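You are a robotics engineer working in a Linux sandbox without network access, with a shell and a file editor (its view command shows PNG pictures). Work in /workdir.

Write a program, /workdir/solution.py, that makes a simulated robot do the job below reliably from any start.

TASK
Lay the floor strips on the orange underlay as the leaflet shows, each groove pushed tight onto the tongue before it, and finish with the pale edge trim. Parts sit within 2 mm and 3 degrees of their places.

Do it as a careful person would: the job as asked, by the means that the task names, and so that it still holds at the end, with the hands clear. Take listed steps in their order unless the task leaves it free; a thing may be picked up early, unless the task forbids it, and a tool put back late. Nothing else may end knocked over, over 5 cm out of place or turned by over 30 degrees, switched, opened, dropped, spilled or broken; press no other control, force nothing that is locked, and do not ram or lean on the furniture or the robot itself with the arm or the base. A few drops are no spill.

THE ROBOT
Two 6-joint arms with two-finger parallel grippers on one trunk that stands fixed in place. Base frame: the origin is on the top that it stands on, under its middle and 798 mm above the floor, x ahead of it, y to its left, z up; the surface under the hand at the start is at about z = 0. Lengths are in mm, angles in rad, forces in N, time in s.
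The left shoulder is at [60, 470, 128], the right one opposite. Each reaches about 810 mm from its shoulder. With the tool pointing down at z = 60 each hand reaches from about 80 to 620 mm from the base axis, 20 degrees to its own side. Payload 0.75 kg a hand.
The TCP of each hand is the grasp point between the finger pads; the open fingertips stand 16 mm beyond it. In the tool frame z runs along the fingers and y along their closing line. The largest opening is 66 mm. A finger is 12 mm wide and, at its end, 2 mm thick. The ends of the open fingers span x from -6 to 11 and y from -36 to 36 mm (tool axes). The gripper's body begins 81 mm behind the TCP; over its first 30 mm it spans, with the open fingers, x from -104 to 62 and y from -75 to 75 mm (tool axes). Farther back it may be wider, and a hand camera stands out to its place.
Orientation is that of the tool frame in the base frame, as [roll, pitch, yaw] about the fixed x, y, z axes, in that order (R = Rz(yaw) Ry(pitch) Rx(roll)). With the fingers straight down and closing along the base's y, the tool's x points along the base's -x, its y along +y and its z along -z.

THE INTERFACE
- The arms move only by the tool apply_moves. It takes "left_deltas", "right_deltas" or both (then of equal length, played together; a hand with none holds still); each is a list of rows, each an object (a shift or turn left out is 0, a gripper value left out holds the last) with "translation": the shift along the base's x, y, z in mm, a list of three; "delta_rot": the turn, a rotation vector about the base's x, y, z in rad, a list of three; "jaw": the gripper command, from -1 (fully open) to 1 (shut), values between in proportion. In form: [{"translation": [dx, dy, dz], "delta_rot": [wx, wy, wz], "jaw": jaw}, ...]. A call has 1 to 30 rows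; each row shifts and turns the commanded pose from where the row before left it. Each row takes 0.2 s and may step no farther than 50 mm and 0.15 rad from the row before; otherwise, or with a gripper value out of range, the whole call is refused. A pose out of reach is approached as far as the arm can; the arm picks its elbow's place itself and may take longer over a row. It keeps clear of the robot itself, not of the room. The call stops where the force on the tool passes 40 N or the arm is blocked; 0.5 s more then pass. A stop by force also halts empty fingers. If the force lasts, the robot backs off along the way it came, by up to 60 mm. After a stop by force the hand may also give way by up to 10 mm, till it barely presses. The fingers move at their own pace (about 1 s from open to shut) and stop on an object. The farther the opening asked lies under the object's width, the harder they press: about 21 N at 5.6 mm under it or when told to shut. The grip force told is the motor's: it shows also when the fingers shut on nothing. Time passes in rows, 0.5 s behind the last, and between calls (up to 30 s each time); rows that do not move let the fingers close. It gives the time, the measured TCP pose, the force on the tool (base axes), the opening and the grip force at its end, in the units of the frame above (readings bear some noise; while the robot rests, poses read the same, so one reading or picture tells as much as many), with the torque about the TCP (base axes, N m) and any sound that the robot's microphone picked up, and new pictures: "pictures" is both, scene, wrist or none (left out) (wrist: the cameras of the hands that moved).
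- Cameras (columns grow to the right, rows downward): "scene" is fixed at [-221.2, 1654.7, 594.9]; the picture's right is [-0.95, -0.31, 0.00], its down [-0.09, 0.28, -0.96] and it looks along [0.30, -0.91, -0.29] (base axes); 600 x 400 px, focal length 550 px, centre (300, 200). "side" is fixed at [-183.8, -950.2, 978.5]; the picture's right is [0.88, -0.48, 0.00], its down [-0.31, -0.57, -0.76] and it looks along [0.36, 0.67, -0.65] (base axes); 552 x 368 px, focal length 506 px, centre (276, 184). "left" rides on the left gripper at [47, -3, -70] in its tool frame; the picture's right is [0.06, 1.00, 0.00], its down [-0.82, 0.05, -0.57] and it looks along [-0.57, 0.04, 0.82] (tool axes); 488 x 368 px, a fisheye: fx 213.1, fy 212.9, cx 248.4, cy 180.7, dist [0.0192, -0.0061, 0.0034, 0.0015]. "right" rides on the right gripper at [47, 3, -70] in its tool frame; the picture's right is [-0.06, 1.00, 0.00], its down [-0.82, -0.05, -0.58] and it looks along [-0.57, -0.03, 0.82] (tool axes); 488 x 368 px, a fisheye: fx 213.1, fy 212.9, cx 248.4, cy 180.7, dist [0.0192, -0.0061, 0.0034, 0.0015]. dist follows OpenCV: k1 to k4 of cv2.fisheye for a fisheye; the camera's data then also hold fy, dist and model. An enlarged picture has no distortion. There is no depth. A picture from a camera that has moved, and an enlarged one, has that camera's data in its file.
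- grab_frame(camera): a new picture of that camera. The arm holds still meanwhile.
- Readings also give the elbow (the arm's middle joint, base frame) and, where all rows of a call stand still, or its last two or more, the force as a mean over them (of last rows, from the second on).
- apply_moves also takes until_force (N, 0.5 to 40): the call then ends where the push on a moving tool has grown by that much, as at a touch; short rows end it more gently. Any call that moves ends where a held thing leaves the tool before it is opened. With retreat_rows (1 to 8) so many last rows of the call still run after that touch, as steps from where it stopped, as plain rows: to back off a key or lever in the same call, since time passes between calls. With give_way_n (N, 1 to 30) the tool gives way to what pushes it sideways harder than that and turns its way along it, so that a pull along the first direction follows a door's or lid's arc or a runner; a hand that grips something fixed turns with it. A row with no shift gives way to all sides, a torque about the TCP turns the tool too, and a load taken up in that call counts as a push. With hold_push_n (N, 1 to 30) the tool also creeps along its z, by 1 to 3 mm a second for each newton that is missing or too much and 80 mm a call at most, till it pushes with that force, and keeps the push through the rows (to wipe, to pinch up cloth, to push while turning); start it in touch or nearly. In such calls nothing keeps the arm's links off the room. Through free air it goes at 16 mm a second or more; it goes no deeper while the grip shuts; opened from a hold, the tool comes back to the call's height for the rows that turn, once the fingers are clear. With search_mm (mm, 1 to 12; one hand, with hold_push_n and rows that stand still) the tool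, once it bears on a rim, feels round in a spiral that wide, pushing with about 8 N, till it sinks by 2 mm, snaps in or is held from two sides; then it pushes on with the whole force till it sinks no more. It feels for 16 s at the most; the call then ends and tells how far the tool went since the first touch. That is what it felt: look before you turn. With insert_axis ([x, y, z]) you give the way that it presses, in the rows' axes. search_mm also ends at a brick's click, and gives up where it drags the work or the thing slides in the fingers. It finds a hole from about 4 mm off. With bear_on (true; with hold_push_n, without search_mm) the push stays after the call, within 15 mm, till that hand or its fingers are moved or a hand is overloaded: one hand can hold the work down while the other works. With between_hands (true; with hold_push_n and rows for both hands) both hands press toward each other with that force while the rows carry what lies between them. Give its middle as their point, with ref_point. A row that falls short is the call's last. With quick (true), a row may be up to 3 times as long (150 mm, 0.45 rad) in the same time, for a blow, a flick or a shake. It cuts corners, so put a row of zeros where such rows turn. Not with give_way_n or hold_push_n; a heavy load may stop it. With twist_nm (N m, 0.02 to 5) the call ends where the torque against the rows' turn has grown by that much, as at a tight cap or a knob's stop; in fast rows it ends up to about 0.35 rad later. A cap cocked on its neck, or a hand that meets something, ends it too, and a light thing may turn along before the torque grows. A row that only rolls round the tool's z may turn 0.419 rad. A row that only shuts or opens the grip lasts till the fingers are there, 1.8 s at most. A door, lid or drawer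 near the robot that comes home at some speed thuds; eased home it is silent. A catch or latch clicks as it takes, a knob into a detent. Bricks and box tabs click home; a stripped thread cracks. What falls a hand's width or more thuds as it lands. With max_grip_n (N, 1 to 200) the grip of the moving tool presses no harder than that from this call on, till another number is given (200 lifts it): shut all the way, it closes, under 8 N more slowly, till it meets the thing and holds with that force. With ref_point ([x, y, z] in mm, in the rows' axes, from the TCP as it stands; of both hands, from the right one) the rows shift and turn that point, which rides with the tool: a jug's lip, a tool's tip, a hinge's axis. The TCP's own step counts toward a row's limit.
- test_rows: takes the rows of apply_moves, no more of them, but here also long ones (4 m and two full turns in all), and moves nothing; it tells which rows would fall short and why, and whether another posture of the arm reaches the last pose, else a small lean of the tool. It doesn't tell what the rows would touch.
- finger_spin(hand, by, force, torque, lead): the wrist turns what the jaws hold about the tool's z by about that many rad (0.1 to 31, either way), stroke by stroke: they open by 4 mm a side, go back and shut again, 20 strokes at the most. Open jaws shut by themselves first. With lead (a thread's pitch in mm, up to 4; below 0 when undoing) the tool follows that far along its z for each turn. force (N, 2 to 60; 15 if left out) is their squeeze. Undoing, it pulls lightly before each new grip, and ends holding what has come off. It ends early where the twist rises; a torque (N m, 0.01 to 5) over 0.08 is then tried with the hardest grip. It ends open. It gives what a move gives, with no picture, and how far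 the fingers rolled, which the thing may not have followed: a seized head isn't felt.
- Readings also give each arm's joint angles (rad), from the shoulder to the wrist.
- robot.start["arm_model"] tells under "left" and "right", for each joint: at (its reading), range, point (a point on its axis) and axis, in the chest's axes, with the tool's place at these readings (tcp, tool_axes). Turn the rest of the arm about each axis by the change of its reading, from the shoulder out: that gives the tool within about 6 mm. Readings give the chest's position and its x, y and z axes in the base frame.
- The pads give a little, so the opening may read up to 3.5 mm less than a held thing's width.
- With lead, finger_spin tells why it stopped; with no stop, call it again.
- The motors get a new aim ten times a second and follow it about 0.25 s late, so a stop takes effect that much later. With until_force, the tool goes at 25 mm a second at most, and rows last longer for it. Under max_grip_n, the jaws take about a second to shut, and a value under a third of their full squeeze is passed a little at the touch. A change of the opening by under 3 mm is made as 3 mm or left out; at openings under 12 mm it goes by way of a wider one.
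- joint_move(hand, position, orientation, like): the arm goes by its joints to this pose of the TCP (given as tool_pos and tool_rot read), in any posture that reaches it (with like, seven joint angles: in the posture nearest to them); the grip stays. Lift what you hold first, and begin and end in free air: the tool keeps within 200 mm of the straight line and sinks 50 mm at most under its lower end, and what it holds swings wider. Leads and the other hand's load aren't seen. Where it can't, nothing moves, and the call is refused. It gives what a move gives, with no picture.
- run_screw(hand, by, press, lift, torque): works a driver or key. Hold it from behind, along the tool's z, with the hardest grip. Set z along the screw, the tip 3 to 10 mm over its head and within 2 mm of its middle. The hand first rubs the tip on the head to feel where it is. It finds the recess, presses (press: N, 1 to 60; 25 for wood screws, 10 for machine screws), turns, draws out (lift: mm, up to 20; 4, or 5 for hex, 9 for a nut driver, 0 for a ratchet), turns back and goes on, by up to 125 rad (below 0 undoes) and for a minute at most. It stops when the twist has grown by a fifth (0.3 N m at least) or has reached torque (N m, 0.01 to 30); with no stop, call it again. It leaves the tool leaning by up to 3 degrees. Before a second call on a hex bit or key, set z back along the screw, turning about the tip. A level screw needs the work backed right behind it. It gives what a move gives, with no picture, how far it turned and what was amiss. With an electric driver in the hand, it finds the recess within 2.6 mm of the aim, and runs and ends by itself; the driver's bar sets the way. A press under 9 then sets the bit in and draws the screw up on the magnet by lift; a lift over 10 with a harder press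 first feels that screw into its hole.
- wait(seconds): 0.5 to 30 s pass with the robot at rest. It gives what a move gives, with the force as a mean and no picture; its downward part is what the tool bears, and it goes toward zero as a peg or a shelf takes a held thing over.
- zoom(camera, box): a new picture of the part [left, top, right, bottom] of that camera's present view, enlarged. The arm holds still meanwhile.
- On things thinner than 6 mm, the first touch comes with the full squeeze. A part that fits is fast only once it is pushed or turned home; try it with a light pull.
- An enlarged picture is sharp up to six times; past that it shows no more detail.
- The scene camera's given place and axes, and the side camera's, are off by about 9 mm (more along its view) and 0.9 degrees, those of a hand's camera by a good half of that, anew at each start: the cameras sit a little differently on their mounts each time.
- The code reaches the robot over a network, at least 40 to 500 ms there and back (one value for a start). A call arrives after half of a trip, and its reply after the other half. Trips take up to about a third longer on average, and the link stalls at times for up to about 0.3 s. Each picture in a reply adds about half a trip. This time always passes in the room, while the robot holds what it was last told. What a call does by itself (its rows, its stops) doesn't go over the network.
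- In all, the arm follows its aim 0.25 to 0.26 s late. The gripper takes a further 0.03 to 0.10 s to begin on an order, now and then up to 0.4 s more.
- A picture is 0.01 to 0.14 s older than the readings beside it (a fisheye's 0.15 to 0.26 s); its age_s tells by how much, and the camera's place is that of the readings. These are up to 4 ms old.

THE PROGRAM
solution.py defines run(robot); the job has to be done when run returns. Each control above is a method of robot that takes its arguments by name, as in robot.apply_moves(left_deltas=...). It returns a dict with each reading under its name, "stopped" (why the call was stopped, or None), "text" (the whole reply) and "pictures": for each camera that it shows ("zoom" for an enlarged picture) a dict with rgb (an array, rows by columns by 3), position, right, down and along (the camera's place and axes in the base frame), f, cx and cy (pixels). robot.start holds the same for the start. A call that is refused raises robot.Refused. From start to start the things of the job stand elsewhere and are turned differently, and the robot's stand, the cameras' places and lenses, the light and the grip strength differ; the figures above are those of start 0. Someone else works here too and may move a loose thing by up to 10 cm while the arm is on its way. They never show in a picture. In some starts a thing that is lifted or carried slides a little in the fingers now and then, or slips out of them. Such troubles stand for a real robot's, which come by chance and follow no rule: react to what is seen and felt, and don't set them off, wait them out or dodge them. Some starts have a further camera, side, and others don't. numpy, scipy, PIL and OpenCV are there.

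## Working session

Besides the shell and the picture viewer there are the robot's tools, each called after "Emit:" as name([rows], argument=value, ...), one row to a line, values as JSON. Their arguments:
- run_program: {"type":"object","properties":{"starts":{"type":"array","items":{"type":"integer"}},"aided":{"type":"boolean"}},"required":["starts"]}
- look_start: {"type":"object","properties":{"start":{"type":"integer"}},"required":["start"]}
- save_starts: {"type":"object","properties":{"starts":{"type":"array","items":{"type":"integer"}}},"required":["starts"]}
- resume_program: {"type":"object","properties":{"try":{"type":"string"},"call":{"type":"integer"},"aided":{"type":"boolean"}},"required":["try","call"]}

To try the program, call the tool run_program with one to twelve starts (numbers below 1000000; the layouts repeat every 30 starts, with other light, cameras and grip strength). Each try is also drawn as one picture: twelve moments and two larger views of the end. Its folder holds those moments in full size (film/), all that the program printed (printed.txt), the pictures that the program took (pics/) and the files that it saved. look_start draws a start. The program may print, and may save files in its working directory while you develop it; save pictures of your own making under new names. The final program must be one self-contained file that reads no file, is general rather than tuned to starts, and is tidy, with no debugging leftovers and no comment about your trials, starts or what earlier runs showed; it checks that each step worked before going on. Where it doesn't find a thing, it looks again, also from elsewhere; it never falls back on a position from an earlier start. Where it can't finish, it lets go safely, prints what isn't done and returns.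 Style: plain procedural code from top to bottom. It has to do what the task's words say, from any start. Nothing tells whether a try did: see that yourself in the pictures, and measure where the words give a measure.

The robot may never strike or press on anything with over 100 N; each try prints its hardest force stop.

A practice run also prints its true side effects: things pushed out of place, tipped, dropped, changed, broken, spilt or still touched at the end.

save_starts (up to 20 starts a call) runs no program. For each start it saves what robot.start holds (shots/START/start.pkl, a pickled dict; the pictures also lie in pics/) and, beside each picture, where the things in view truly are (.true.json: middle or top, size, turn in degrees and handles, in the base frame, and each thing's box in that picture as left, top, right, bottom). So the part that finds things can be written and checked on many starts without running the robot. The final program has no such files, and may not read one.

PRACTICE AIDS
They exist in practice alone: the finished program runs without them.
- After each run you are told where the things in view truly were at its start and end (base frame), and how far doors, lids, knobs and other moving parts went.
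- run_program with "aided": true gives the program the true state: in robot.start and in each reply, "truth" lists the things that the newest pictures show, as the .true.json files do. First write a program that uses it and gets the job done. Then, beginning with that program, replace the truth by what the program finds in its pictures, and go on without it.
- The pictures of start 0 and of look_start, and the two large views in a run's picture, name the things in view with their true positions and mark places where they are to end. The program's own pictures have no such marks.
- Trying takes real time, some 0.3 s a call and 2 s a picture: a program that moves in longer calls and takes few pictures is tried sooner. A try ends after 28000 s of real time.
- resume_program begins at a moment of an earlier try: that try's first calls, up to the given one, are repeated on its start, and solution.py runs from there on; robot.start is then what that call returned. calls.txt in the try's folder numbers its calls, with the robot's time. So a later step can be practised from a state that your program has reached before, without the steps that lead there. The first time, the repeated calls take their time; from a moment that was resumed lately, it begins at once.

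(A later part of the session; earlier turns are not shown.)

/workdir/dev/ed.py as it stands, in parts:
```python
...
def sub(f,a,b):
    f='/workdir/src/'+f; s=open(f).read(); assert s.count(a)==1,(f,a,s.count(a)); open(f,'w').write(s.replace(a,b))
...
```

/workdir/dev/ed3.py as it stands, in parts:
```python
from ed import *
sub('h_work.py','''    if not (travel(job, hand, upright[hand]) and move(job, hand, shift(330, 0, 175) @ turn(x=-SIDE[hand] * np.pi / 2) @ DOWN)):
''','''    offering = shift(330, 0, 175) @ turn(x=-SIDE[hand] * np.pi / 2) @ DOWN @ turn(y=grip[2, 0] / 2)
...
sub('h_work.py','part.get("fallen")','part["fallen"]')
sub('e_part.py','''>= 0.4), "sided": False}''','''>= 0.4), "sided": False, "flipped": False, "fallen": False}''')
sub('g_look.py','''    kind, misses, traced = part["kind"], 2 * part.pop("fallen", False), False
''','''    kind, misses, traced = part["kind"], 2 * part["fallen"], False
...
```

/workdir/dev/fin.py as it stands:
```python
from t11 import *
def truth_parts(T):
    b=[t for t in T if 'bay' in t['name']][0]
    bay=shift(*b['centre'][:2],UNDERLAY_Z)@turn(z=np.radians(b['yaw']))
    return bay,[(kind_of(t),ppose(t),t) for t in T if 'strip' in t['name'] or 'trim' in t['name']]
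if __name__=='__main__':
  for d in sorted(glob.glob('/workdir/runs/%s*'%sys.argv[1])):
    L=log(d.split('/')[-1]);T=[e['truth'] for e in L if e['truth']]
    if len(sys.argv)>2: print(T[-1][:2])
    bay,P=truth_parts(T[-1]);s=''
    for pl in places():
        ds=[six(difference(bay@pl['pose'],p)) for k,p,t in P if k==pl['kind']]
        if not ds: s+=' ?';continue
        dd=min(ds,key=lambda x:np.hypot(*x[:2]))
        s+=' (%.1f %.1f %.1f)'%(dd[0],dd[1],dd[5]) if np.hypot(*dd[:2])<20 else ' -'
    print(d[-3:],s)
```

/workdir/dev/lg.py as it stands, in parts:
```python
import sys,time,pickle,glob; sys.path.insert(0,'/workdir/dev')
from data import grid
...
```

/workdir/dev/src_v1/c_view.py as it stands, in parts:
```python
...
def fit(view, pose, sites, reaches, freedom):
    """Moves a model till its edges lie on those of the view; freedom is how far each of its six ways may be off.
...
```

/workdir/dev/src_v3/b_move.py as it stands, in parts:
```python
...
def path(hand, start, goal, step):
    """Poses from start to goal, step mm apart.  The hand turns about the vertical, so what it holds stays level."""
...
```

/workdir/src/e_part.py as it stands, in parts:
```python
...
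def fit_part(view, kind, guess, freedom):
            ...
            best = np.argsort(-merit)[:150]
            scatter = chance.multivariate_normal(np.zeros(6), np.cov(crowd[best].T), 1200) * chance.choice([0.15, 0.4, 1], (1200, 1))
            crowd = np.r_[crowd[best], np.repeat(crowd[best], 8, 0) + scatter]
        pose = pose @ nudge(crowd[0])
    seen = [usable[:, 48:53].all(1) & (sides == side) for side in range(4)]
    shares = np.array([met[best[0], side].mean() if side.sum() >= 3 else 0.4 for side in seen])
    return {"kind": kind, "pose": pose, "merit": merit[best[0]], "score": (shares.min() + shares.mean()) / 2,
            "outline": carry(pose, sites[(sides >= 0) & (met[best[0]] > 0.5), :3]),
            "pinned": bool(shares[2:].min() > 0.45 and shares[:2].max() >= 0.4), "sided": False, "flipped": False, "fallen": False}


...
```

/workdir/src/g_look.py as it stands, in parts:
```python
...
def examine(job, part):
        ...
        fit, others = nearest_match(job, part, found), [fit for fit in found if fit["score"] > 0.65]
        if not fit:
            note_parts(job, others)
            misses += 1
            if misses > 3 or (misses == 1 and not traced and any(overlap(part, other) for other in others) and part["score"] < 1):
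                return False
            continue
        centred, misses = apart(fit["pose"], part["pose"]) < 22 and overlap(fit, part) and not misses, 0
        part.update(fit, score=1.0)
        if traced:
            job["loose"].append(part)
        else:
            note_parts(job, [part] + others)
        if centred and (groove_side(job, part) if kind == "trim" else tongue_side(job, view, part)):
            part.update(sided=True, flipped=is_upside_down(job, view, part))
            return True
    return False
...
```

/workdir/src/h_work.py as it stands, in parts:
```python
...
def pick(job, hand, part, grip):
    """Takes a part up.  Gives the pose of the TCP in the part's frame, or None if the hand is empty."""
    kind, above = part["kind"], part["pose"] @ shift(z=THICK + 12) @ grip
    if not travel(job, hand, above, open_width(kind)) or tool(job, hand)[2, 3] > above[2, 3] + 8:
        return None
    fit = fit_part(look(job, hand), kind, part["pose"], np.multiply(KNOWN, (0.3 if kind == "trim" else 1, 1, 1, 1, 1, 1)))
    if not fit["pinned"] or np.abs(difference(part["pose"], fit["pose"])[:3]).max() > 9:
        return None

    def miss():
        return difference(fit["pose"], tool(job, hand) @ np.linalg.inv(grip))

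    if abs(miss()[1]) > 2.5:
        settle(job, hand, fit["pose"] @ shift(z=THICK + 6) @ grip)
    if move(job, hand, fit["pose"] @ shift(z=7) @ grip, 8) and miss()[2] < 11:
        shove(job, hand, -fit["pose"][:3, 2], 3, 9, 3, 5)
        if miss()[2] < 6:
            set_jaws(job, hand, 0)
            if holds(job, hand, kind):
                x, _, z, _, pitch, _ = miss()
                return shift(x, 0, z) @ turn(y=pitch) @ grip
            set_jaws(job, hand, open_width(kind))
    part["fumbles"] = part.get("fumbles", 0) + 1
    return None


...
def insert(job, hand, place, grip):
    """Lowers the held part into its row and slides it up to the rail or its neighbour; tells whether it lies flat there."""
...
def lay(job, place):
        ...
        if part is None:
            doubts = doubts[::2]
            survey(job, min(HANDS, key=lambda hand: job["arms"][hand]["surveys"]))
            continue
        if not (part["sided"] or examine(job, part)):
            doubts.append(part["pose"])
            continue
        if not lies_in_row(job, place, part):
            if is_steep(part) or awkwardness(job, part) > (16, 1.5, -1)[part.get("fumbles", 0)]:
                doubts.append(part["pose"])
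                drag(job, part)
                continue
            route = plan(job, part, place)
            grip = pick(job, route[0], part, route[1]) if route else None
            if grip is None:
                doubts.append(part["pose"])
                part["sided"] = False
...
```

```bash
cd /workdir && cat > /tmp/e3.py <<'EOF'
import sys; sys.path.insert(0,'/workdir/dev')
from ed import *
sub('e_part.py','''"sided": False, "flipped": False, "fallen": False}''','''
            "sided": False, "flipped": False, "fallen": False, "fumbles": 0}''')
sub('e_part.py','''>= 0.4), \n''','''>= 0.4),\n''')
sub('h_work.py','''part["fumbles"] = part.get("fumbles", 0) + 1''','''part["fumbles"] += 1''')
sub('h_work.py','''(16, 1.5, -1)[part.get("fumbles", 0)]''','''(10, 1.5, -1)[part["fumbles"]]''')
sub('g_look.py','''part.update(fit, score=1.0)''','''part.update(pose=fit["pose"], score=1.0)''')
EOF
python3 /tmp/e3.py; dev/build.sh dev/hook_log.py; head -12 dev/t11.py; cd dev; time python3 -W ignore d4.py 2>&1 | cut -c1-130
```

```text
1660 solution.py
from lg import *
def kind_of(t): return 'trim' if 'trim' in t['name'] else t['name'].split()[0]
def ppose(t):
    k=kind_of(t); return shift(*t['centre'])@turn(z=np.radians(t['yaw']-90))@shift(0,TONGUE[k]/2,7.5)
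if __name__=='__main__':
    ims=[]
    for r,t0,z in (('016_start40',90,22),('016_start45',85,22),('016_start48',117,22),('016_start53',105,22),('015_start2',500,52),('015_start2',504,22)):
        e=[e for e in log(r) if e['tag']=='examine' and abs(e['t']-t0)<1][0];v=V(e)
        f=search_parts(v,v['tool'][:2,3],200,z);print(r,[(round(s,2),k,p[:3,3].round(),is_wood(v,k,p)) for s,k,p in f])
        ims.append(show(v,[(p,part_sites(k),(0,255,255)) for s,k,p in f],1.2,.8))
    grid(ims,3)
0 151 0 long 16 4s *0.63(4 -2 -0) o0.56 0.38 0.30
1 151 1 short 2 4s *0.60(3 -2 0) 0.25 0.25 0.23
2 151 2 long 15 4s *0.75(4 0 0) o0.52 0.42 0.22
3 151 3 short 9 4s *0.55(1 -1 0) 0.37 0.33 0.32
4 151 4 short 8 4s *0.80(3 1 1) 0.38 0.36 0.34
5 151 5 short 8 4s *0.57(2 1 3) 0.37 0.28 0.26
6 151 6 short 7 4s *0.63(4 -3 -6) 0.33 0.33 0.32
7 151 7 trim 20 4s *1.23(4 -1 -11) 0.50 0.48
8 151 8 short 90 4s *0.60(2 0 -1) 0.43 0.36 0.33
9 151 9 short 61 4s *0.81(3 -1 1) o0.64 0.37 0.36
10 152 0 long 20 4s o0.80 *0.55(3 -4 -6) 0.44 0.43
11 152 1 short 17 4s *0.60(3 -2 2) 0.35 0.29 0.27
12 152 2 short 11 4s *0.71(2 -0 -1) o0.50 0.33 0.31
13 152 3 short 0 4s *0.64(4 1 2) o0.47 0.34 0.26
14 152 4 long 168 4s *0.60(4 0 -0) 0.50 0.35 0.29
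15 152 5 trim 3 4s *1.06(3 1 -0) 0.49
16 152 6 long 12 4s *0.64(2 4 -2) 0.48 0.38 0.28
17 152 8 short 0 4s *0.64(3 1 3) o0.38 0.29 0.18
18 152 9 short 6 4s *0.73(3 0 1) 0.54 0.34 0.31
19 152 10 trim 20 4s 0.62 0.43 0.29
20 152 12 short 15 4s o0.57 0.56 0.45 *0.40(3 5 -2)
21 152 13 long 6 4s *0.68(1 12 8) 0.39 0.36 0.35
22 152 14 short 14 4s o0.78 0.48 0.39 0.38
23 152 15 long 19 4s o0.84 0.68 0.38 0.36
24 154 0 short 11 4s *0.79(6 3 -10) 0.30 o0.25 0.24
25 154 1 short 0 4s *0.60(4 1 8) 0.36 0.31 0.31
26 154 3 long 6 4s *0.83(5 3 1) 0.42 0.36 0.31
27 154 4 short 8 4s *0.57(4 2 4) o0.50 0.32 0.27
28 154 5 trim 17 4s *0.90(8 3 -1) 0.41
29 154 6 long 32 4s o0.55 *0.54(1 6 -0) 0.36 0.31
30 154 7 short 4 4s 0.53 *0.52(7 -3 10) 0.36 0.35
31 154 8 short 0 4s *0.67(3 1 3) o0.51 0.48 0.40
32 154 9 long 11 4s *0.70(5 2 -2) 0.37 0.34 0.32
33 154 12 long 4 4s *0.88(2 -2 -0) 0.36 0.35 0.35
34 154 13 long 6 4s *0.65(5 2 -0) o0.64 0.49 o0.45
35 157 0 short 0 4s *0.96(2 0 1) 0.37 0.37 0.34
36 157 1 long 0 4s *0.79(5 1 9) 0.42 0.41 0.37
37 157 2 long 20 4s *0.98(6 3 -6) o0.41 0.38 0.35
38 157 3 long 15 4s o0.58 o0.46 o0.44 0.31
39 157 4 short 7 4s o0.59 *0.58(4 -0 5) 0.40 0.37
40 157 6 short 7 4s *0.64(2 2 -4) 0.39 0.37 0.32
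41 157 7 long 10 4s o1.02 *0.86(5 -0 -1) 0.37 o0.35
42 157 8 short 9 4s *0.66(3 1 -4) o0.65 0.39 0.35
43 157 9 long 14 4s *0.99(3 1 1) o0.90 0.35 0.33
44 157 10 short 16 4s *0.70(2 -4 -6) 0.27 0.24 0.22
45 157 11 long 25 4s *0.71(2 1 -3) o0.51 o0.46 0.38
46 157 12 short 8 4s *0.70(2 14 7) 0.29 0.28 0.27
47 157 13 short 23 4s *0.65(3 0 -6) o0.63 0.35 0.22
48 157 14 short 24 4s o0.65 o0.59 0.30 *0.27(3 5 -6)
49 159 0 short 180 4s *0.84(1 8 10) 0.33 0.33 0.31
50 159 1 short 36 4s *0.82(1 2 -0) o0.41 0.33 0.25
51 159 2 short 0 4s o0.75 o0.60 *0.59(4 2 4) 0.21
52 159 3 short 37 4s *0.82(2 5 -2) o0.69 o0.43 0.29
53 159 4 long 18 4s *0.86(6 -1 -0) 0.44 0.26 0.22
54 161 0 short 15 4s *0.76(3 3 9) 0.43 0.41 0.35
55 161 1 long 158 4s *0.78(1 3 -10) 0.42 o0.39 0.35
56 161 2 short 13 4s *0.57(1 1 -2) 0.24 0.21 0.20
57 161 3 short 13 4s *0.50(1 0 -7) o0.49 0.28 0.25
58 161 4 long 15 4s *0.78(3 1 -2) 0.51 0.40 0.35
real	1m56.578s
user	3m37.286s
sys	0m11.542s
```

Emit:
run_program(starts=[192,193,194,195,196,197,198,199,200,201,202,203], aided=true)

```text
start 192: the program ran to its end; ended at 1377 s after 755 calls; force stops 1, the hardest at 42 N; side effects: none; picture: runs/023_start192/film.png
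truly, at the start (base frame, mm): sample bay middle [351.0, 20.0, 36.0], turned -90.0 degrees; long floor strip middle [290.0, -193.0, 17.0], turned -92.0 degrees; long floor strip middle [290.0, -273.0, 17.0], turned -89.0 degrees; short floor strip middle [295.0, 307.0, 17.0], turned -92.0 degrees; long floor strip middle [272.0, -425.0, 15.0], turned 128.0 degrees; short floor strip middle [306.0, 427.0, 17.0], turned -1.0 degrees; long floor strip middle [460.0, -193.0, 17.0], turned -89.0 degrees; long floor strip middle [460.0, -273.0, 17.0], turned -92.0 degrees; short floor strip middle [507.0, 329.0, 17.0], turned 10.0 degrees; long floor strip middle [483.0, -394.0, 17.0], turned 89.0 degrees; short floor strip middle [444.0, 461.0, 15.0], turned 132.0 degrees; pale edge trim middle [321.0, 217.0, 17.0], turned 88.0 degrees; grey work board middle [495.0, 20.0, 5.0], turned -90.0 degrees; leaflet middle [684.0, 20.0, 142.0], turned -90.0 degrees
truly, at the end (base frame, mm): sample bay middle [351.0, 21.0, 36.0], turned -90.0 degrees; long floor strip middle [374.0, 22.0, 40.0], turned 0.0 degrees; long floor strip middle [419.0, 91.0, 40.0], turned 0.0 degrees; short floor strip middle [374.0, -85.0, 40.0], turned 0.0 degrees; long floor strip middle [284.0, 22.0, 40.0], turned 0.0 degrees; short floor strip middle [284.0, -85.0, 40.0], turned 0.0 degrees; long floor strip middle [329.0, -49.0, 40.0], turned 0.0 degrees; long floor strip middle [329.0, 91.0, 40.0], turned 0.0 degrees; short floor strip middle [374.0, 126.0, 40.0], turned 0.0 degrees; long floor strip middle [419.0, -49.0, 40.0], turned 0.0 degrees; short floor strip middle [284.0, 126.0, 40.0], turned 0.0 degrees; pale edge trim middle [250.0, 20.0, 40.0], turned 0.0 degrees

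start 193: the program ran to its end; ended at 909 s after 661 calls; force stops 0; side effects: none; picture: runs/023_start193/film.png
truly, at the start (base frame, mm): sample bay middle [350.0, -30.0, 36.0], turned -90.0 degrees; long floor strip middle [290.0, -243.0, 17.0], turned -92.0 degrees; long floor strip middle [290.0, -323.0, 17.0], turned -89.0 degrees; short floor strip middle [295.0, 257.0, 17.0], turned -92.0 degrees; long floor strip middle [290.0, -403.0, 17.0], turned -89.0 degrees; short floor strip middle [284.0, 358.0, 17.0], turned 118.0 degrees; long floor strip middle [460.0, -243.0, 17.0], turned -89.0 degrees; long floor strip middle [460.0, -323.0, 17.0], turned -92.0 degrees; short floor strip middle [405.0, 257.0, 17.0], turned -89.0 degrees; long floor strip middle [490.0, -467.0, 15.0], turned 68.0 degrees; short floor strip middle [449.0, 353.0, 17.0], turned 177.0 degrees; pale edge trim middle [432.0, 160.0, 17.0], turned -92.0 degrees; grey work board middle [495.0, -30.0, 5.0], turned -90.0 degrees; leaflet middle [684.0, -30.0, 142.0], turned -90.0 degrees
truly, at the end (base frame, mm): sample bay middle [351.0, -29.0, 36.0], turned -90.0 degrees; long floor strip middle [329.0, -99.0, 40.0], turned 0.0 degrees; long floor strip middle [419.0, 41.0, 40.0], turned 0.0 degrees; short floor strip middle [374.0, -135.0, 40.0], turned 0.0 degrees; long floor strip middle [374.0, -29.0, 40.0], turned 0.0 degrees; short floor strip middle [374.0, 76.0, 40.0], turned 0.0 degrees; long floor strip middle [329.0, 41.0, 40.0], turned 0.0 degrees; long floor strip middle [419.0, -99.0, 40.0], turned 0.0 degrees; short floor strip middle [284.0, -135.0, 40.0], turned 0.0 degrees; long floor strip middle [284.0, -28.0, 40.0], turned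 0.0 degrees; short floor strip middle [284.0, 76.0, 40.0], turned 0.0 degrees; pale edge trim middle [250.0, -30.0, 40.0], turned 0.0 degrees

start 194: the program ran to its end; ended at 857 s after 639 calls; force stops 0; side effects: none; picture: runs/023_start194/film.png
truly, at the start (base frame, mm): sample bay middle [350.0, -30.0, 36.0], turned -90.0 degrees; long floor strip middle [290.0, -243.0, 17.0], turned -92.0 degrees; long floor strip middle [290.0, -323.0, 17.0], turned -89.0 degrees; short floor strip middle [335.0, 248.0, 17.0], turned -44.0 degrees; long floor strip middle [290.0, -403.0, 17.0], turned -89.0 degrees; short floor strip middle [313.0, 350.0, 17.0], turned 156.0 degrees; long floor strip middle [460.0, -243.0, 17.0], turned -89.0 degrees; long floor strip middle [460.0, -323.0, 17.0], turned -92.0 degrees; short floor strip middle [437.0, 253.0, 17.0], turned -15.0 degrees; long floor strip middle [459.0, -453.0, 17.0], turned 40.0 degrees; short floor strip middle [482.0, 435.0, 12.0], turned -46.0 degrees; pale edge trim middle [365.0, 175.0, 17.0], turned -90.0 degrees; grey work board middle [495.0, -30.0, 5.0], turned -90.0 degrees; leaflet middle [684.0, -30.0, 142.0], turned -90.0 degrees
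truly, at the end (base frame, mm): sample bay middle [351.0, -30.0, 36.0], turned -90.0 degrees; long floor strip middle [328.0, -99.0, 40.0], turned 0.0 degrees; long floor strip middle [329.0, 41.0, 40.0], turned 0.0 degrees; short floor strip middle [284.0, 76.0, 40.0], turned 0.0 degrees; long floor strip middle [284.0, -29.0, 40.0], turned 0.0 degrees; short floor strip middle [374.0, 76.0, 40.0], turned 0.0 degrees; long floor strip middle [374.0, -29.0, 40.0], turned 0.0 degrees; long floor strip middle [418.0, -99.0, 40.0], turned 0.0 degrees; short floor strip middle [373.0, -136.0, 40.0], turned 0.0 degrees; long floor strip middle [419.0, 41.0, 40.0], turned 0.0 degrees; short floor strip middle [283.0, -136.0, 40.0], turned 0.0 degrees; pale edge trim middle [250.0, -30.0, 40.0], turned 0.0 degrees

start 195: the program ran to its end; ended at 969 s after 677 calls; force stops 0; side effects: none; picture: runs/023_start195/film.png
truly, at the start (base frame, mm): sample bay middle [351.0, -130.0, 36.0], turned -90.0 degrees; long floor strip middle [290.0, -343.0, 17.0], turned -92.0 degrees; long floor strip middle [290.0, -423.0, 17.0], turned -89.0 degrees; short floor strip middle [316.0, 327.0, 13.0], turned 9.0 degrees; long floor strip middle [284.0, -571.0, 15.0], turned 27.0 degrees; short floor strip middle [310.0, 215.0, 17.0], turned -145.0 degrees; long floor strip middle [460.0, -343.0, 17.0], turned -89.0 degrees; long floor strip middle [460.0, -423.0, 17.0], turned -92.0 degrees; short floor strip middle [509.0, 161.0, 17.0], turned -41.0 degrees; long floor strip middle [491.0, -528.0, 17.0], turned -72.0 degrees; short floor strip middle [490.0, 269.0, 17.0], turned -9.0 degrees; pale edge trim middle [325.0, 86.0, 17.0], turned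 -92.0 degrees; grey work board middle [495.0, -130.0, 5.0], turned -90.0 degrees; leaflet middle [684.0, -130.0, 142.0], turned -90.0 degrees
truly, at the end (base frame, mm): sample bay middle [351.0, -129.0, 36.0], turned -90.0 degrees; long floor strip middle [419.0, -198.0, 40.0], turned 0.0 degrees; long floor strip middle [329.0, -58.0, 40.0], turned 0.0 degrees; short floor strip middle [374.0, -23.0, 40.0], turned 0.0 degrees; long floor strip middle [284.0, -128.0, 40.0], turned 0.0 degrees; short floor strip middle [374.0, -233.0, 40.0], turned 0.0 degrees; long floor strip middle [329.0, -198.0, 40.0], turned 0.0 degrees; long floor strip middle [419.0, -58.0, 40.0], turned 0.0 degrees; short floor strip middle [284.0, -233.0, 40.0], turned 0.0 degrees; long floor strip middle [374.0, -128.0, 40.0], turned 0.0 degrees; short floor strip middle [284.0, -23.0, 40.0], turned 0.0 degrees; pale edge trim middle [250.0, -128.0, 40.0], turned 0.0 degrees; grey work board middle [495.0, -130.0, 5.0], turned -90.0 degrees

start 196: the program ran to its end; ended at 795 s after 597 calls; force stops 0; side effects: none; picture: runs/023_start196/film.png
truly, at the start (base frame, mm): sample bay middle [350.0, -30.0, 36.0], turned -90.0 degrees; long floor strip middle [290.0, -243.0, 17.0], turned -92.0 degrees; long floor strip middle [290.0, -323.0, 17.0], turned -89.0 degrees; short floor strip middle [502.0, 317.0, 17.0], turned 32.0 degrees; long floor strip middle [303.0, -472.0, 15.0], turned 59.0 degrees; short floor strip middle [295.0, 337.0, 17.0], turned -92.0 degrees; long floor strip middle [460.0, -243.0, 17.0], turned -89.0 degrees; long floor strip middle [460.0, -323.0, 17.0], turned -92.0 degrees; short floor strip middle [292.0, 460.0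, 8.0], turned -56.0 degrees; long floor strip middle [458.0, -441.0, 17.0], turned -28.0 degrees; short floor strip middle [392.0, 400.0, 17.0], turned -21.0 degrees; pale edge trim middle [422.0, 218.0, 17.0], turned 88.0 degrees; grey work board middle [495.0, -30.0, 5.0], turned -90.0 degrees; leaflet middle [684.0, -30.0, 142.0], turned -90.0 degrees
truly, at the end (base frame, mm): sample bay middle [351.0, -29.0, 36.0], turned -90.0 degrees; long floor strip middle [329.0, -99.0, 40.0], turned 0.0 degrees; long floor strip middle [374.0, -29.0, 40.0], turned 0.0 degrees; short floor strip middle [374.0, 76.0, 40.0], turned 0.0 degrees; long floor strip middle [284.0, -29.0, 40.0], turned 0.0 degrees; short floor strip middle [374.0, -134.0, 40.0], turned 0.0 degrees; long floor strip middle [329.0, 41.0, 40.0], turned 0.0 degrees; long floor strip middle [419.0, -98.0, 40.0], turned 0.0 degrees; short floor strip middle [284.0, -135.0, 40.0], turned 0.0 degrees; long floor strip middle [419.0, 41.0, 40.0], turned 0.0 degrees; short floor strip middle [284.0, 76.0, 40.0], turned 0.0 degrees; pale edge trim middle [250.0, -30.0, 40.0], turned 0.0 degrees

start 197: the program ran to its end; ended at 1121 s after 624 calls; force stops 0; side effects: none; picture: runs/023_start197/film.png
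truly, at the start (base frame, mm): sample bay middle [350.0, -30.0, 36.0], turned -90.0 degrees; long floor strip middle [290.0, -243.0, 17.0], turned -92.0 degrees; long floor strip middle [290.0, -323.0, 17.0], turned -89.0 degrees; short floor strip middle [295.0, 318.0, 17.0], turned -75.0 degrees; long floor strip middle [295.0, -460.0, 17.0], turned -145.0 degrees; short floor strip middle [400.0, 482.0, 8.0], turned -43.0 degrees; long floor strip middle [460.0, -243.0, 17.0], turned -89.0 degrees; long floor strip middle [460.0, -323.0, 17.0], turned -92.0 degrees; short floor strip middle [520.0, 253.0, 17.0], turned 138.0 degrees; long floor strip middle [452.0, -456.0, 17.0], turned -48.0 degrees; short floor strip middle [435.0, 348.0, 17.0], turned 4.0 degrees; pale edge trim middle [365.0, 175.0, 17.0], turned -90.0 degrees; grey work board middle [495.0, -30.0, 5.0], turned -90.0 degrees; leaflet middle [684.0, -30.0, 142.0], turned -90.0 degrees
truly, at the end (base frame, mm): sample bay middle [351.0, -29.0, 36.0], turned -90.0 degrees; long floor strip middle [284.0, -29.0, 40.0], turned 0.0 degrees; long floor strip middle [419.0, 41.0, 40.0], turned 0.0 degrees; short floor strip middle [374.0, -135.0, 40.0], turned 0.0 degrees; long floor strip middle [329.0, -99.0, 40.0], turned 0.0 degrees; short floor strip middle [284.0, -135.0, 40.0], turned 0.0 degrees; long floor strip middle [329.0, 41.0, 40.0], turned 0.0 degrees; long floor strip middle [419.0, -99.0, 40.0], turned 0.0 degrees; short floor strip middle [284.0, 76.0, 40.0], turned 0.0 degrees; long floor strip middle [374.0, -29.0, 40.0], turned 0.0 degrees; short floor strip middle [374.0, 76.0, 40.0], turned 0.0 degrees; pale edge trim middle [250.0, -30.0, 40.0], turned 0.0 degrees

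start 198: the program ran to its end; ended at 1063 s after 679 calls; force stops 0; side effects: none; picture: runs/023_start198/film.png
truly, at the start (base frame, mm): sample bay middle [351.0, -80.0, 36.0], turned -90.0 degrees; long floor strip middle [290.0, -293.0, 17.0], turned -92.0 degrees; long floor strip middle [290.0, -373.0, 17.0], turned -89.0 degrees; short floor strip middle [390.0, 131.0, 17.0], turned -116.0 degrees; long floor strip middle [296.0, -522.0, 15.0], turned 53.0 degrees; short floor strip middle [296.0, 257.0, 17.0], turned 38.0 degrees; long floor strip middle [460.0, -293.0, 17.0], turned -89.0 degrees; long floor strip middle [460.0, -373.0, 17.0], turned -92.0 degrees; short floor strip middle [394.0, 245.0, 17.0], turned -140.0 degrees; long floor strip middle [510.0, -457.0, 17.0], turned -104.0 degrees; short floor strip middle [514.0, 131.0, 17.0], turned -42.0 degrees; pale edge trim middle [479.0, 352.0, 16.0], turned -176.0 degrees; grey work board middle [495.0, -80.0, 5.0], turned -90.0 degrees; leaflet middle [684.0, -80.0, 142.0], turned -90.0 degrees
truly, at the end (base frame, mm): sample bay middle [351.0, -79.0, 36.0], turned -90.0 degrees; long floor strip middle [329.0, -150.0, 40.0], turned 0.0 degrees; long floor strip middle [374.0, -78.0, 40.0], turned 0.0 degrees; short floor strip middle [374.0, -183.0, 40.0], turned 0.0 degrees; long floor strip middle [284.0, -78.0, 40.0], turned 0.0 degrees; short floor strip middle [374.0, 27.0, 40.0], turned 0.0 degrees; long floor strip middle [329.0, -10.0, 40.0], turned 0.0 degrees; long floor strip middle [419.0, -8.0, 40.0], turned 0.0 degrees; short floor strip middle [284.0, 27.0, 40.0], turned 0.0 degrees; long floor strip middle [419.0, -148.0, 40.0],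 turned 0.0 degrees; short floor strip middle [284.0, -183.0, 40.0], turned 0.0 degrees; pale edge trim middle [250.0, -79.0, 40.0], turned 0.0 degrees; grey work board middle [495.0, -80.0, 5.0], turned -90.0 degrees

start 199: the program ran to its end; ended at 907 s after 627 calls; force stops 0; side effects: none; picture: runs/023_start199/film.png
truly, at the start (base frame, mm): sample bay middle [350.0, -80.0, 36.0], turned -90.0 degrees; long floor strip middle [290.0, -293.0, 17.0], turned -92.0 degrees; long floor strip middle [290.0, -373.0, 17.0], turned -89.0 degrees; short floor strip middle [309.0, 377.0, 10.0], turned 101.0 degrees; long floor strip middle [315.0, -482.0, 17.0], turned -65.0 degrees; short floor strip middle [369.0, 204.0, 17.0], turned 100.0 degrees; long floor strip middle [460.0, -293.0, 17.0], turned -89.0 degrees; long floor strip middle [460.0, -373.0, 17.0], turned -92.0 degrees; short floor strip middle [515.0, 241.0, 17.0], turned 75.0 degrees; long floor strip middle [445.0, -494.0, 17.0], turned -11.0 degrees; short floor strip middle [412.0, 433.0, 8.0], turned -94.0 degrees; pale edge trim middle [365.0, 125.0, 17.0], turned -90.0 degrees; grey work board middle [495.0, -80.0, 5.0], turned -90.0 degrees; leaflet middle [684.0, -80.0, 142.0], turned -90.0 degrees
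truly, at the end (base frame, mm): sample bay middle [351.0, -79.0, 36.0], turned -90.0 degrees; long floor strip middle [284.0, -79.0, 40.0], turned 0.0 degrees; long floor strip middle [374.0, -78.0, 40.0], turned 0.0 degrees; short floor strip middle [284.0, 26.0, 40.0], turned 0.0 degrees; long floor strip middle [329.0, -9.0, 40.0], turned 0.0 degrees; short floor strip middle [374.0, -183.0, 40.0], turned 0.0 degrees; long floor strip middle [419.0, -9.0, 40.0], turned 0.0 degrees; long floor strip middle [329.0, -149.0, 40.0], turned 0.0 degrees; short floor strip middle [374.0, 26.0, 40.0], turned 0.0 degrees; long floor strip middle [419.0, -148.0, 40.0], turned 0.0 degrees; short floor strip middle [284.0, -183.0, 40.0], turned 0.0 degrees; pale edge trim middle [250.0, -80.0, 40.0], turned 0.0 degrees; grey work board middle [495.0, -80.0, 5.0], turned -90.0 degrees

start 200: the program ran to its end; ended at 800 s after 617 calls; force stops 0; side effects: none; picture: runs/023_start200/film.png
truly, at the start (base frame, mm): sample bay middle [350.0, -30.0, 36.0], turned -90.0 degrees; long floor strip middle [307.0, -233.0, 17.0], turned -89.0 degrees; long floor strip middle [290.0, -323.0, 17.0], turned -89.0 degrees; short floor strip middle [376.0, 254.0, 17.0], turned 6.0 degrees; long floor strip middle [290.0, -403.0, 17.0], turned -89.0 degrees; short floor strip middle [312.0, 441.0, 8.0], turned -180.0 degrees; long floor strip middle [460.0, -243.0, 17.0], turned -89.0 degrees; long floor strip middle [460.0, -323.0, 17.0], turned -92.0 degrees; short floor strip middle [471.0, 253.0, 17.0], turned 44.0 degrees; long floor strip middle [433.0, -437.0, 17.0], turned 29.0 degrees; short floor strip middle [409.0, 380.0, 17.0], turned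 -103.0 degrees; pale edge trim middle [365.0, 175.0, 17.0], turned -90.0 degrees; grey work board middle [495.0, -30.0, 5.0], turned -90.0 degrees; leaflet middle [684.0, -30.0, 142.0], turned -90.0 degrees
truly, at the end (base frame, mm): sample bay middle [351.0, -29.0, 36.0], turned -90.0 degrees; long floor strip middle [374.0, -28.0, 40.0], turned 0.0 degrees; long floor strip middle [329.0, 41.0, 40.0], turned 0.0 degrees; short floor strip middle [284.0, 76.0, 40.0], turned 0.0 degrees; long floor strip middle [284.0, -28.0, 40.0], turned 0.0 degrees; short floor strip middle [283.0, -135.0, 40.0], turned 0.0 degrees; long floor strip middle [328.0, -99.0, 40.0], turned 0.0 degrees; long floor strip middle [418.0, -98.0, 40.0], turned 0.0 degrees; short floor strip middle [374.0, 76.0, 40.0], turned 0.0 degrees; long floor strip middle [419.0, 41.0, 40.0], turned 0.0 degrees; short floor strip middle [373.0, -134.0, 40.0], turned 0.0 degrees; pale edge trim middle [250.0, -30.0, 40.0], turned 0.0 degrees

start 201: the program ran to its end; ended at 880 s after 593 calls; force stops 0; side effects: none; picture: runs/023_start201/film.png
truly, at the start (base frame, mm): sample bay middle [350.0, -30.0, 36.0], turned -90.0 degrees; long floor strip middle [290.0, -243.0, 17.0], turned -92.0 degrees; long floor strip middle [290.0, -323.0, 17.0], turned -89.0 degrees; short floor strip middle [507.0, 265.0, 17.0], turned -128.0 degrees; long floor strip middle [291.0, -466.0, 16.0], turned -18.0 degrees; short floor strip middle [300.0, 421.0, 13.0], turned -6.0 degrees; long floor strip middle [460.0, -243.0, 17.0], turned -89.0 degrees; long floor strip middle [460.0, -323.0, 17.0], turned -92.0 degrees; short floor strip middle [547.0, 138.0, 17.0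], turned -174.0 degrees; long floor strip middle [524.0, -445.0, 17.0], turned -144.0 degrees; short floor strip middle [482.0, 391.0, 17.0], turned -118.0 degrees; pale edge trim middle [402.0, 396.0, 17.0], turned 4.0 degrees; grey work board middle [495.0, -30.0, 5.0], turned -90.0 degrees; leaflet middle [684.0, -30.0, 142.0], turned -90.0 degrees
truly, at the end (base frame, mm): sample bay middle [351.0, -29.0, 36.0], turned -90.0 degrees; long floor strip middle [283.0, -29.0, 40.0], turned 0.0 degrees; long floor strip middle [374.0, -29.0, 40.0], turned 0.0 degrees; short floor strip middle [374.0, -134.0, 40.0], turned 0.0 degrees; long floor strip middle [329.0, -99.0, 40.0], turned 0.0 degrees; short floor strip middle [284.0, -135.0, 40.0], turned 0.0 degrees; long floor strip middle [329.0, 41.0, 40.0], turned 0.0 degrees; long floor strip middle [419.0, 41.0, 40.0], turned 0.0 degrees; short floor strip middle [284.0, 76.0, 40.0], turned 0.0 degrees; long floor strip middle [419.0, -98.0, 40.0], turned 0.0 degrees; short floor strip middle [374.0, 76.0, 40.0], turned 0.0 degrees; pale edge trim middle [249.0, -30.0, 40.0], turned 0.0 degrees

start 202: the program ran to its end; ended at 966 s after 626 calls; force stops 0; side effects: none; picture: runs/023_start202/film.png
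truly, at the start (base frame, mm): sample bay middle [350.0, -30.0, 36.0], turned -90.0 degrees; long floor strip middle [290.0, -243.0, 17.0], turned -92.0 degrees; long floor strip middle [290.0, -323.0, 17.0], turned -89.0 degrees; short floor strip middle [295.0, 257.0, 17.0], turned -92.0 degrees; long floor strip middle [317.0, -424.0, 17.0], turned 82.0 degrees; short floor strip middle [285.0, 424.0, 13.0], turned 167.0 degrees; long floor strip middle [460.0, -243.0, 17.0], turned -89.0 degrees; long floor strip middle [460.0, -323.0, 17.0], turned -92.0 degrees; short floor strip middle [481.0, 240.0, 17.0], turned -12.0 degrees; long floor strip middle [492.0, -455.0, 17.0], turned -55.0 degrees; short floor strip middle [439.0, 342.0, 17.0], turned 168.0 degrees; pale edge trim middle [365.0, 175.0, 17.0], turned -90.0 degrees; grey work board middle [495.0, -30.0, 5.0], turned -90.0 degrees; leaflet middle [684.0, -30.0, 142.0], turned -90.0 degrees
truly, at the end (base frame, mm): sample bay middle [351.0, -29.0, 36.0], turned -90.0 degrees; long floor strip middle [283.0, -28.0, 40.0], turned 0.0 degrees; long floor strip middle [418.0, -99.0, 40.0], turned 0.0 degrees; short floor strip middle [284.0, 76.0, 40.0], turned 0.0 degrees; long floor strip middle [329.0, 41.0, 40.0], turned 0.0 degrees; short floor strip middle [283.0, -135.0, 40.0], turned 0.0 degrees; long floor strip middle [328.0, -100.0, 40.0], turned 0.0 degrees; long floor strip middle [419.0, 41.0, 40.0], turned 0.0 degrees; short floor strip middle [373.0, -134.0, 40.0], turned 0.0 degrees; long floor strip middle [373.0, -29.0, 40.0], turned 0.0 degrees; short floor strip middle [374.0, 76.0, 40.0], turned 0.0 degrees; pale edge trim middle [249.0, -29.0, 40.0], turned 0.0 degrees

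start 203: the program ran to its end; ended at 1314 s after 913 calls; force stops 0; side effects: none; picture: runs/023_start203/film.png
truly, at the start (base frame, mm): sample bay middle [376.0, -21.0, 36.0], turned -171.0 degrees; long floor strip middle [290.0, -243.0, 17.0], turned -92.0 degrees; long floor strip middle [290.0, -323.0, 17.0], turned -89.0 degrees; short floor strip middle [295.0, 257.0, 17.0], turned -92.0 degrees; long floor strip middle [298.0, -455.0, 17.0], turned 73.0 degrees; short floor strip middle [309.0, 408.0, 15.0], turned -171.0 degrees; long floor strip middle [460.0, -243.0, 17.0], turned -89.0 degrees; long floor strip middle [460.0, -323.0, 17.0], turned -92.0 degrees; short floor strip middle [422.0, 303.0, 17.0], turned -180.0 degrees; long floor strip middle [531.0, -437.0, 17.0], turned 128.0 degrees; short floor strip middle [431.0, 429.0, 13.0], turned -154.0 degrees; pale edge trim middle [365.0, 175.0, 17.0], turned -90.0 degrees; grey work board middle [495.0, -30.0, 5.0], turned -90.0 degrees; leaflet middle [684.0, -30.0, 142.0], turned -90.0 degrees
truly, at the end (base frame, mm): sample bay middle [377.0, -21.0, 36.0], turned -171.0 degrees; long floor strip middle [443.0, 13.0, 40.0], turned -81.0 degrees; long floor strip middle [380.0, -43.0, 40.0], turned -81.0 degrees; short floor strip middle [485.0, -26.0, 40.0], turned -81.0 degrees; long floor strip middle [367.0, 46.0, 40.0], turned -81.0 degrees; short floor strip middle [276.0, -60.0, 40.0], turned -81.0 degrees; long floor strip middle [457.0, -76.0, 40.0], turned -81.0 degrees; long floor strip middle [317.0, -99.0, 40.0], turned -81.0 degrees; short floor strip middle [471.0, 63.0, 40.0], turned -81.0 degrees; long floor strip middle [304.0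, -10.0, 40.0], turned -81.0 degrees; short floor strip middle [264.0, 30.0, 40.0], turned -81.0 degrees; pale edge trim middle [361.0, 80.0, 40.0], turned -81.0 degrees
```

```bash
cd /workdir/dev; python3 -W ignore fin.py 023; cd ../runs; for d in 023_*; do echo "== $d $(cat $d/printed.txt | head -3)"; grep -E "EVENT|FOUND|LOST|tumbled |turn_over|  drag|plan_drag|STOP|pick .*None|insert.*False|SOUND|hover.*None|look_back.*False|END" $d/out.txt | cut -c1-170 | head -14; done
```

```text
192  (0.0 1.0 0.0) (0.0 1.0 0.0) (0.0 1.0 0.0) (-1.0 1.0 0.0) (1.0 1.0 0.0) (0.0 1.0 0.0) (0.0 1.0 0.0) (0.0 1.0 0.0) (-1.0 1.0 0.0) (1.0 1.0 0.0) (1.0 1.0 0.0)
193  (0.0 1.0 0.0) (0.0 1.0 0.0) (0.0 1.0 0.0) (0.0 1.0 0.0) (1.0 1.0 0.0) (0.0 1.0 0.0) (0.0 1.0 0.0) (0.0 1.0 0.0) (-1.0 1.0 0.0) (1.0 1.0 0.0) (1.0 1.0 0.0)
194  (-1.0 1.0 0.0) (-1.0 0.0 0.0) (-1.0 1.0 0.0) (-1.0 1.0 0.0) (1.0 0.0 0.0) (-1.0 1.0 0.0) (-1.0 0.0 0.0) (-1.0 1.0 0.0) (-1.0 1.0 0.0) (1.0 0.0 0.0) (-0.0 1.0 0.0)
195  (-1.0 1.0 0.0) (-1.0 1.0 0.0) (-1.0 1.0 0.0) (-1.0 1.0 0.0) (-1.0 1.0 0.0) (-1.0 1.0 0.0) (-1.0 1.0 0.0) (-1.0 1.0 0.0) (-1.0 1.0 0.0) (-1.0 1.0 0.0) (-1.0 1.0 0.0)
196  (0.0 1.0 0.0) (-1.0 1.0 0.0) (0.0 1.0 0.0) (0.0 1.0 0.0) (0.0 1.0 0.0) (0.0 1.0 0.0) (0.0 1.0 0.0) (0.0 1.0 0.0) (-0.0 1.0 0.0) (1.0 1.0 0.0) (1.0 1.0 0.0)
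197  (0.0 1.0 0.0) (0.0 1.0 0.0) (0.0 1.0 0.0) (0.0 1.0 0.0) (1.0 1.0 0.0) (0.0 1.0 0.0) (0.0 1.0 0.0) (0.0 1.0 0.0) (-0.0 1.0 0.0) (1.0 1.0 0.0) (1.0 1.0 0.0)
198  (-1.0 1.0 0.0) (-1.0 1.0 0.0) (-1.0 1.0 0.0) (-1.0 1.0 0.0) (-1.0 1.0 0.0) (1.0 1.0 0.0) (1.0 1.0 0.0) (-1.0 1.0 0.0) (-1.0 1.0 0.0) (-1.0 1.0 0.0) (0.0 1.0 0.0)
199  (0.0 1.0 0.0) (-1.0 1.0 0.0) (0.0 1.0 0.0) (-1.0 1.0 0.0) (-1.0 1.0 0.0) (0.0 1.0 0.0) (0.0 1.0 0.0) (0.0 1.0 0.0) (0.0 1.0 0.0) (-1.0 1.0 0.0) (1.0 1.0 0.0)
200  (0.0 1.0 0.0) (-1.0 0.0 0.0) (0.0 1.0 0.0) (-1.0 1.0 0.0) (0.0 0.0 0.0) (0.0 1.0 0.0) (0.0 0.0 0.0) (0.0 1.0 0.0) (-1.0 1.0 0.0) (1.0 0.0 0.0) (1.0 1.0 0.0)
201  (0.0 1.0 0.0) (-1.0 1.0 0.0) (0.0 1.0 0.0) (0.0 1.0 0.0) (0.0 1.0 0.0) (0.0 1.0 0.0) (0.0 1.0 0.0) (0.0 1.0 0.0) (-0.0 0.0 0.0) (1.0 1.0 0.0) (1.0 0.0 0.0)
202  (0.0 1.0 0.0) (0.0 0.0 0.0) (0.0 1.0 0.0) (0.0 0.0 0.0) (0.0 0.0 0.0) (0.0 1.0 0.0) (1.0 0.0 0.0) (0.0 1.0 0.0) (-1.0 0.0 0.0) (1.0 0.0 0.0) (-0.0 0.0 0.0)
203  (-0.4 -0.2 -0.0) (1.5 0.7 -0.0) (-0.9 -0.2 -0.0) (0.5 0.2 -0.0) (0.9 0.7 -0.0) (-0.5 -0.3 -0.0) (0.4 0.7 -0.0) (-1.0 -0.3 -0.0) (-0.6 0.3 -0.0) (-1.4 -0.0 -0.0) (0.0 -0.3 -0.0)
== 023_start192 
t190  pick right {long [470.6 -267.3 26.8 y179] s1.00} [2.4 -2.5 2.4 y180] -> None #110 v26 cpu0
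t358    tumbled 0.22(489,-401,37 t76) 0.14(604,-176,82 t85) 0.13(416,-138,57 t66) 0.07(507,-323,45 t34)
t358   trace_tumbled {long [470.6 -267.3 26.8 y179] s1.00} False -> False #208 v44 cpu5
t376    LOST [ 470.7 -267.9   19.4] tilt 4  awk 0 | true [502.0, -333.0, 17.0] y-188 tilt 0
t417    tumbled 0.49(613,-111,29 t34) 0.22(302,-188,57 t7) 0.20(423,-45,62 t16) 0.18(509,-314,39 t13)
t417   trace_tumbled {long [472.0 -155.8 55.8 y-180] s1.00} False -> False #227 v53 cpu5
t436    LOST [ 471.9 -154.8   48.4] tilt 7  awk 7 | true [460.0, -193.0, 17.0] y-179 tilt 0
t734    FOUND [438.3 469.1  13.2] tilt 9  awk 0 | true [444.0, 461.0, 15.0] y42 tilt 10
t812    STOP stopped in row 1 (right hand): the force on the tool passed its limit at 42 N (the readings are from after the stop); the commanded pose is now the measured 
t838   insert right {long [0.0 -65.5 15.0 y0]} [0.1 -2.5 0.4 y-0] -> False #480 v91 cpu0
t857   insert right {long [0.0 -65.5 15.0 y0]} [0.1 -2.5 0.4 y-0] -> False #495 v92 cpu0
t874   insert right {long [0.0 -65.5 15.0 y0]} [0.1 -2.5 0.4 y-0] -> False #509 v93 cpu0
t893  pick left {long [264.7 -13.3 47.0 y-89] s1.00} [-0.0 -2.5 2.0 y180] -> None #521 v95 cpu0
t939    tumbled 0.17(495,-42,73 t52) 0.13(382,173,75 t58) 0.12(250,-18,65 t31) 0.10(286,-50,56 t6)
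== 023_start193 
t546   insert left {short [-105.0 -65.5 15.0 y0]} [-2.5 -3.1 2.0 y180] -> False #390 v63 cpu0
t557   insert left {short [-105.0 -65.5 15.0 y0]} [-2.6 -3.1 2.2 y180] -> False #401 v64 cpu0
t569   insert left {short [-105.0 -65.5 15.0 y0]} [-2.5 -2.9 2.8 y180] -> False #413 v65 cpu0
t786    STOP stopped in row 5 (left hand): the held thing left the tool; the commanded pose is now the measured one [] [427.9 164.5 95.6 y-2] op 0.0
t786   hover left {trim [0.0 -102.0 15.0 y0]} [0.7 0.0 -1.1 y180] [6.0 -120.0 22.5 y0] -> None #576 v92 cpu0
t800    tumbled 1.42(427,166,19 t3) 0.64(443,195,22 t8)
t800   trace_tumbled {trim [428.6 164.4 24.0 y178] s1.00} True -> True #585 v96 cpu5
t820    FOUND [427.8 165.4  24.9] tilt 3  awk 0 | true [431.0, 163.0, 17.0] y-182 tilt 0
t909 END cpu 53.342363122
== 023_start194 
t423  pick right {long [297.1 -399.5 25.0 y-178] s1.00} [-0.0 -2.5 2.0 y180] -> None #326 v58 cpu0
t448    tumbled 0.54(385,-574,21 t3) 0.50(523,-572,43 t18) 0.35(348,-443,33 t28) 0.35(416,-607,41 t84)
t448   trace_tumbled {long [394.5 -556.4 23.3 y-0] s0.52} False -> True #339 v64 cpu5
t476    LOST [ 378.6 -571.8   11.4] tilt 15  awk 0 | true [386.0, -374.0, 17.0] y-181 tilt 0
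t724    tumbled 0.20(568,-219,118 t84) 0.12(370,-160,60 t72) 0.10(207,-197,61 t78)
t724   trace_tumbled {trim [340.3 -199.2 27.3 y-179] s0.54} False -> False #543 v102 cpu5
t741    LOST [ 340.3 -198.5   19.8] tilt 5  awk 11 | true [365.0, 175.0, 17.0] y-180 tilt 0
t857 END cpu 89.521847447
== 023_start195 
t257   insert left {short [-105.0 24.5 15.0 y0]} [-2.7 -2.5 -2.0 y180] -> False #171 v33 cpu0
t273   insert left {short [-105.0 24.5 15.0 y0]} [-2.7 -2.5 -2.0 y180] -> False #185 v34 cpu0
t284   insert left {short [-105.0 24.5 15.0 y0]} [-2.7 -2.5 -2.0 y180] -> False #195 v35 cpu0
t846    STOP stopped in row 9 (left hand): the held thing left the tool; the commanded pose is now the measured one [] [266.3 -46.2 96.0 y54] op 0.0
t846   hover left {trim [0.0 -102.0 15.0 y0]} [-5.1 0.0 -0.6 y180] [6.0 -120.0 22.5 y0] -> None #595 v92 cpu0
t859    tumbled 0.83(289,1,54 t1) 0.37(291,-32,58 t15)
t859   trace_tumbled {trim [263.3 -50.3 47.0 y-126] s1.00} True -> True #604 v96 cpu5
t880    FOUND [289.2   1.6  62.1] tilt 2  awk 0 | true [290.0, 3.0, 55.0] y-145 tilt 0
t969 END cpu 47.954827786
== 023_start196 
t795 END cpu 46.942338196
== 023_start197 
t491  pick right {long [454.5 -241.3 26.6 y-179] s1.00} [2.4 -2.5 2.4 y-0] -> None #285 v50 cpu0
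t942    tumbled 0.59(357,179,25 t13) 0.48(345,148,20 t0) 0.31(368,211,23 t19)
t942   trace_tumbled {trim [370.6 139.7 61.5 y-180] s0.52} False -> True #527 v92 cpu5
t1001    LOST [351.7 150.6  27.3] tilt 1  awk 15 | true [365.0, 175.0, 17.0] y-180 tilt 0
t1121 END cpu 77.610264154
== 023_start198 
t601  pick left {short [393.7 245.2 25.3 y130] s1.00} [-0.0 -2.5 2.0 y180] -> None #383 v64 cpu0
t693    STOP stopped in row 7 (right hand): the held thing left the tool; the commanded pose is now the measured one [] [286.3 -301.5 97.3 y117] op 0.0
t693   hover right {long [0.0 -65.5 15.0 y0]} [0.1 -2.5 -1.5 y180] [6.0 -83.5 20.0 y0] -> None #443 v74 cpu0
t706    tumbled 1.07(304,-363,20 t2) 0.54(178,-296,17 t3) 0.43(223,-310,21 t13)
t706   trace_tumbled {long [288.5 -300.3 24.0 y-63] s1.00} True -> True #452 v78 cpu5
t713    FOUND [ 303.8 -364.8   19. ] tilt 0  awk 0 | true [297.0, -367.0, 17.0] y-54 tilt 0
t838   insert right {short [105.0 -65.5 15.0 y0]} [-3.2 -2.5 -0.2 y-0] -> False #533 v90 cpu0
t850   insert right {short [105.0 -65.5 15.0 y0]} [-3.2 -2.5 -0.2 y-0] -> False #544 v91 cpu0
t864   insert right {short [105.0 -65.5 15.0 y0]} [-3.2 -2.5 -0.2 y-0] -> False #556 v92 cpu0
t870    STOP stopped in row 12 (right hand): the held thing left the tool; the commanded pose is now the measured one [] [340.0 -59.6 95.6 y-13] op 0.0
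t870    hover right {short [105.0 -65.5 15.0 y0]} [-3.2 -2.5 -0.2 y-0] [-40.0 0.0 30.0 y90] -> None #558 v92 cpu0
t885    tumbled 0.61(333,-85,57 t2) 0.18(237,10,58 t26) 0.15(315,-127,64 t14) 0.14(236,-117,50 t10)
t885   trace_tumbled {short [343.7 -57.9 47.0 y-13] s1.00} True -> True #567 v96 cpu5
t893    FOUND [334.  -85.9  56.6] tilt 0  awk 0 | true [330.0, -90.0, 55.0] y-25 tilt 0
== 023_start199 
t543   insert left {short [-105.0 -65.5 15.0 y0]} [0.0 -2.3 2.4 y-179] -> False #390 v65 cpu0
t752    tumbled 0.31(524,-228,116 t54) 0.27(180,-234,23 t14) 0.24(223,-204,58 t22) 0.17(270,-432,133 t55)
t752   trace_tumbled {trim [332.1 -253.6 25.7 y-179] s0.50} False -> False #538 v88 cpu6
t769    LOST [ 332.  -253.6   18.2] tilt 0  awk 13 | true [365.0, 125.0, 17.0] y-180 tilt 0
t907 END cpu 75.863608293
== 023_start200 
t522  pick left {short [309.6 442.0 18.7 y91] s1.00} [-0.0 -2.5 2.0 y180] -> None #400 v66 cpu0
t800 END cpu 47.003172159
== 023_start201 
t700    FOUND [307.8 420.6  15.2] tilt 9  awk 0 | true [300.0, 421.0, 13.0] y-96 tilt 9
t880 END cpu 40.376398933
== 023_start202 
t491  pick right {long [283.9 -247.6 26.0 y178] s1.00} [-0.0 -2.5 2.0 y180] -> None #325 v56 cpu0
t844  pick left {trim [333.0 170.8 40.4 y179] s1.00} [-0.0 0.0 2.0 y180] -> None #546 v105 cpu0
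t966 END cpu 88.505105861
== 023_start203 
t376   insert right {long [0.0 24.5 15.0 y0]} [-2.5 -1.6 -4.4 y180] -> False #243 v42 cpu0
t388   insert right {long [0.0 24.5 15.0 y0]} [-3.7 -1.5 -4.8 y180] -> False #253 v43 cpu0
t399   insert right {long [0.0 24.5 15.0 y0]} [-4.8 -1.9 -5.1 y-180] -> False #262 v44 cpu0
t488  pick left {short [430.6 299.2 25.9 y90] s1.00} [-0.0 -2.5 2.0 y180] -> None #319 v53 cpu0
t492    FOUND [319.  404.6  17.4] tilt 10  awk 0 | true [309.0, 408.0, 15.0] y-261 tilt 12
t590   insert right {long [-70.0 -20.5 15.0 y0]} [5.5 -1.6 8.0 y-0] -> False #390 v63 cpu0
t805   insert right {long [0.0 -65.5 15.0 y0]} [35.0 -2.5 -1.1 y-180] -> False #536 v83 cpu0
t822   insert right {long [0.0 -65.5 15.0 y0]} [34.9 -2.7 -1.7 y180] -> False #551 v84 cpu0
t837   insert right {long [0.0 -65.5 15.0 y0]} [35.2 -3.7 -3.7 y180] -> False #564 v85 cpu0
t888   insert left {long [0.0 -65.5 15.0 y0]} [-7.1 -2.9 3.3 y-180] -> False #597 v88 cpu0
t904   insert left {long [0.0 -65.5 15.0 y0]} [-6.8 -3.0 2.9 y-180] -> False #611 v89 cpu0
t920   insert left {long [0.0 -65.5 15.0 y0]} [-7.3 -3.6 3.3 y180] -> False #626 v90 cpu0
t961   insert left {long [0.0 -65.5 15.0 y0]} [-6.7 -2.2 3.4 y-180] -> False #657 v93 cpu0
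t978   insert left {long [0.0 -65.5 15.0 y0]} [-6.8 -3.1 3.9 y-179] -> False #672 v94 cpu0
```

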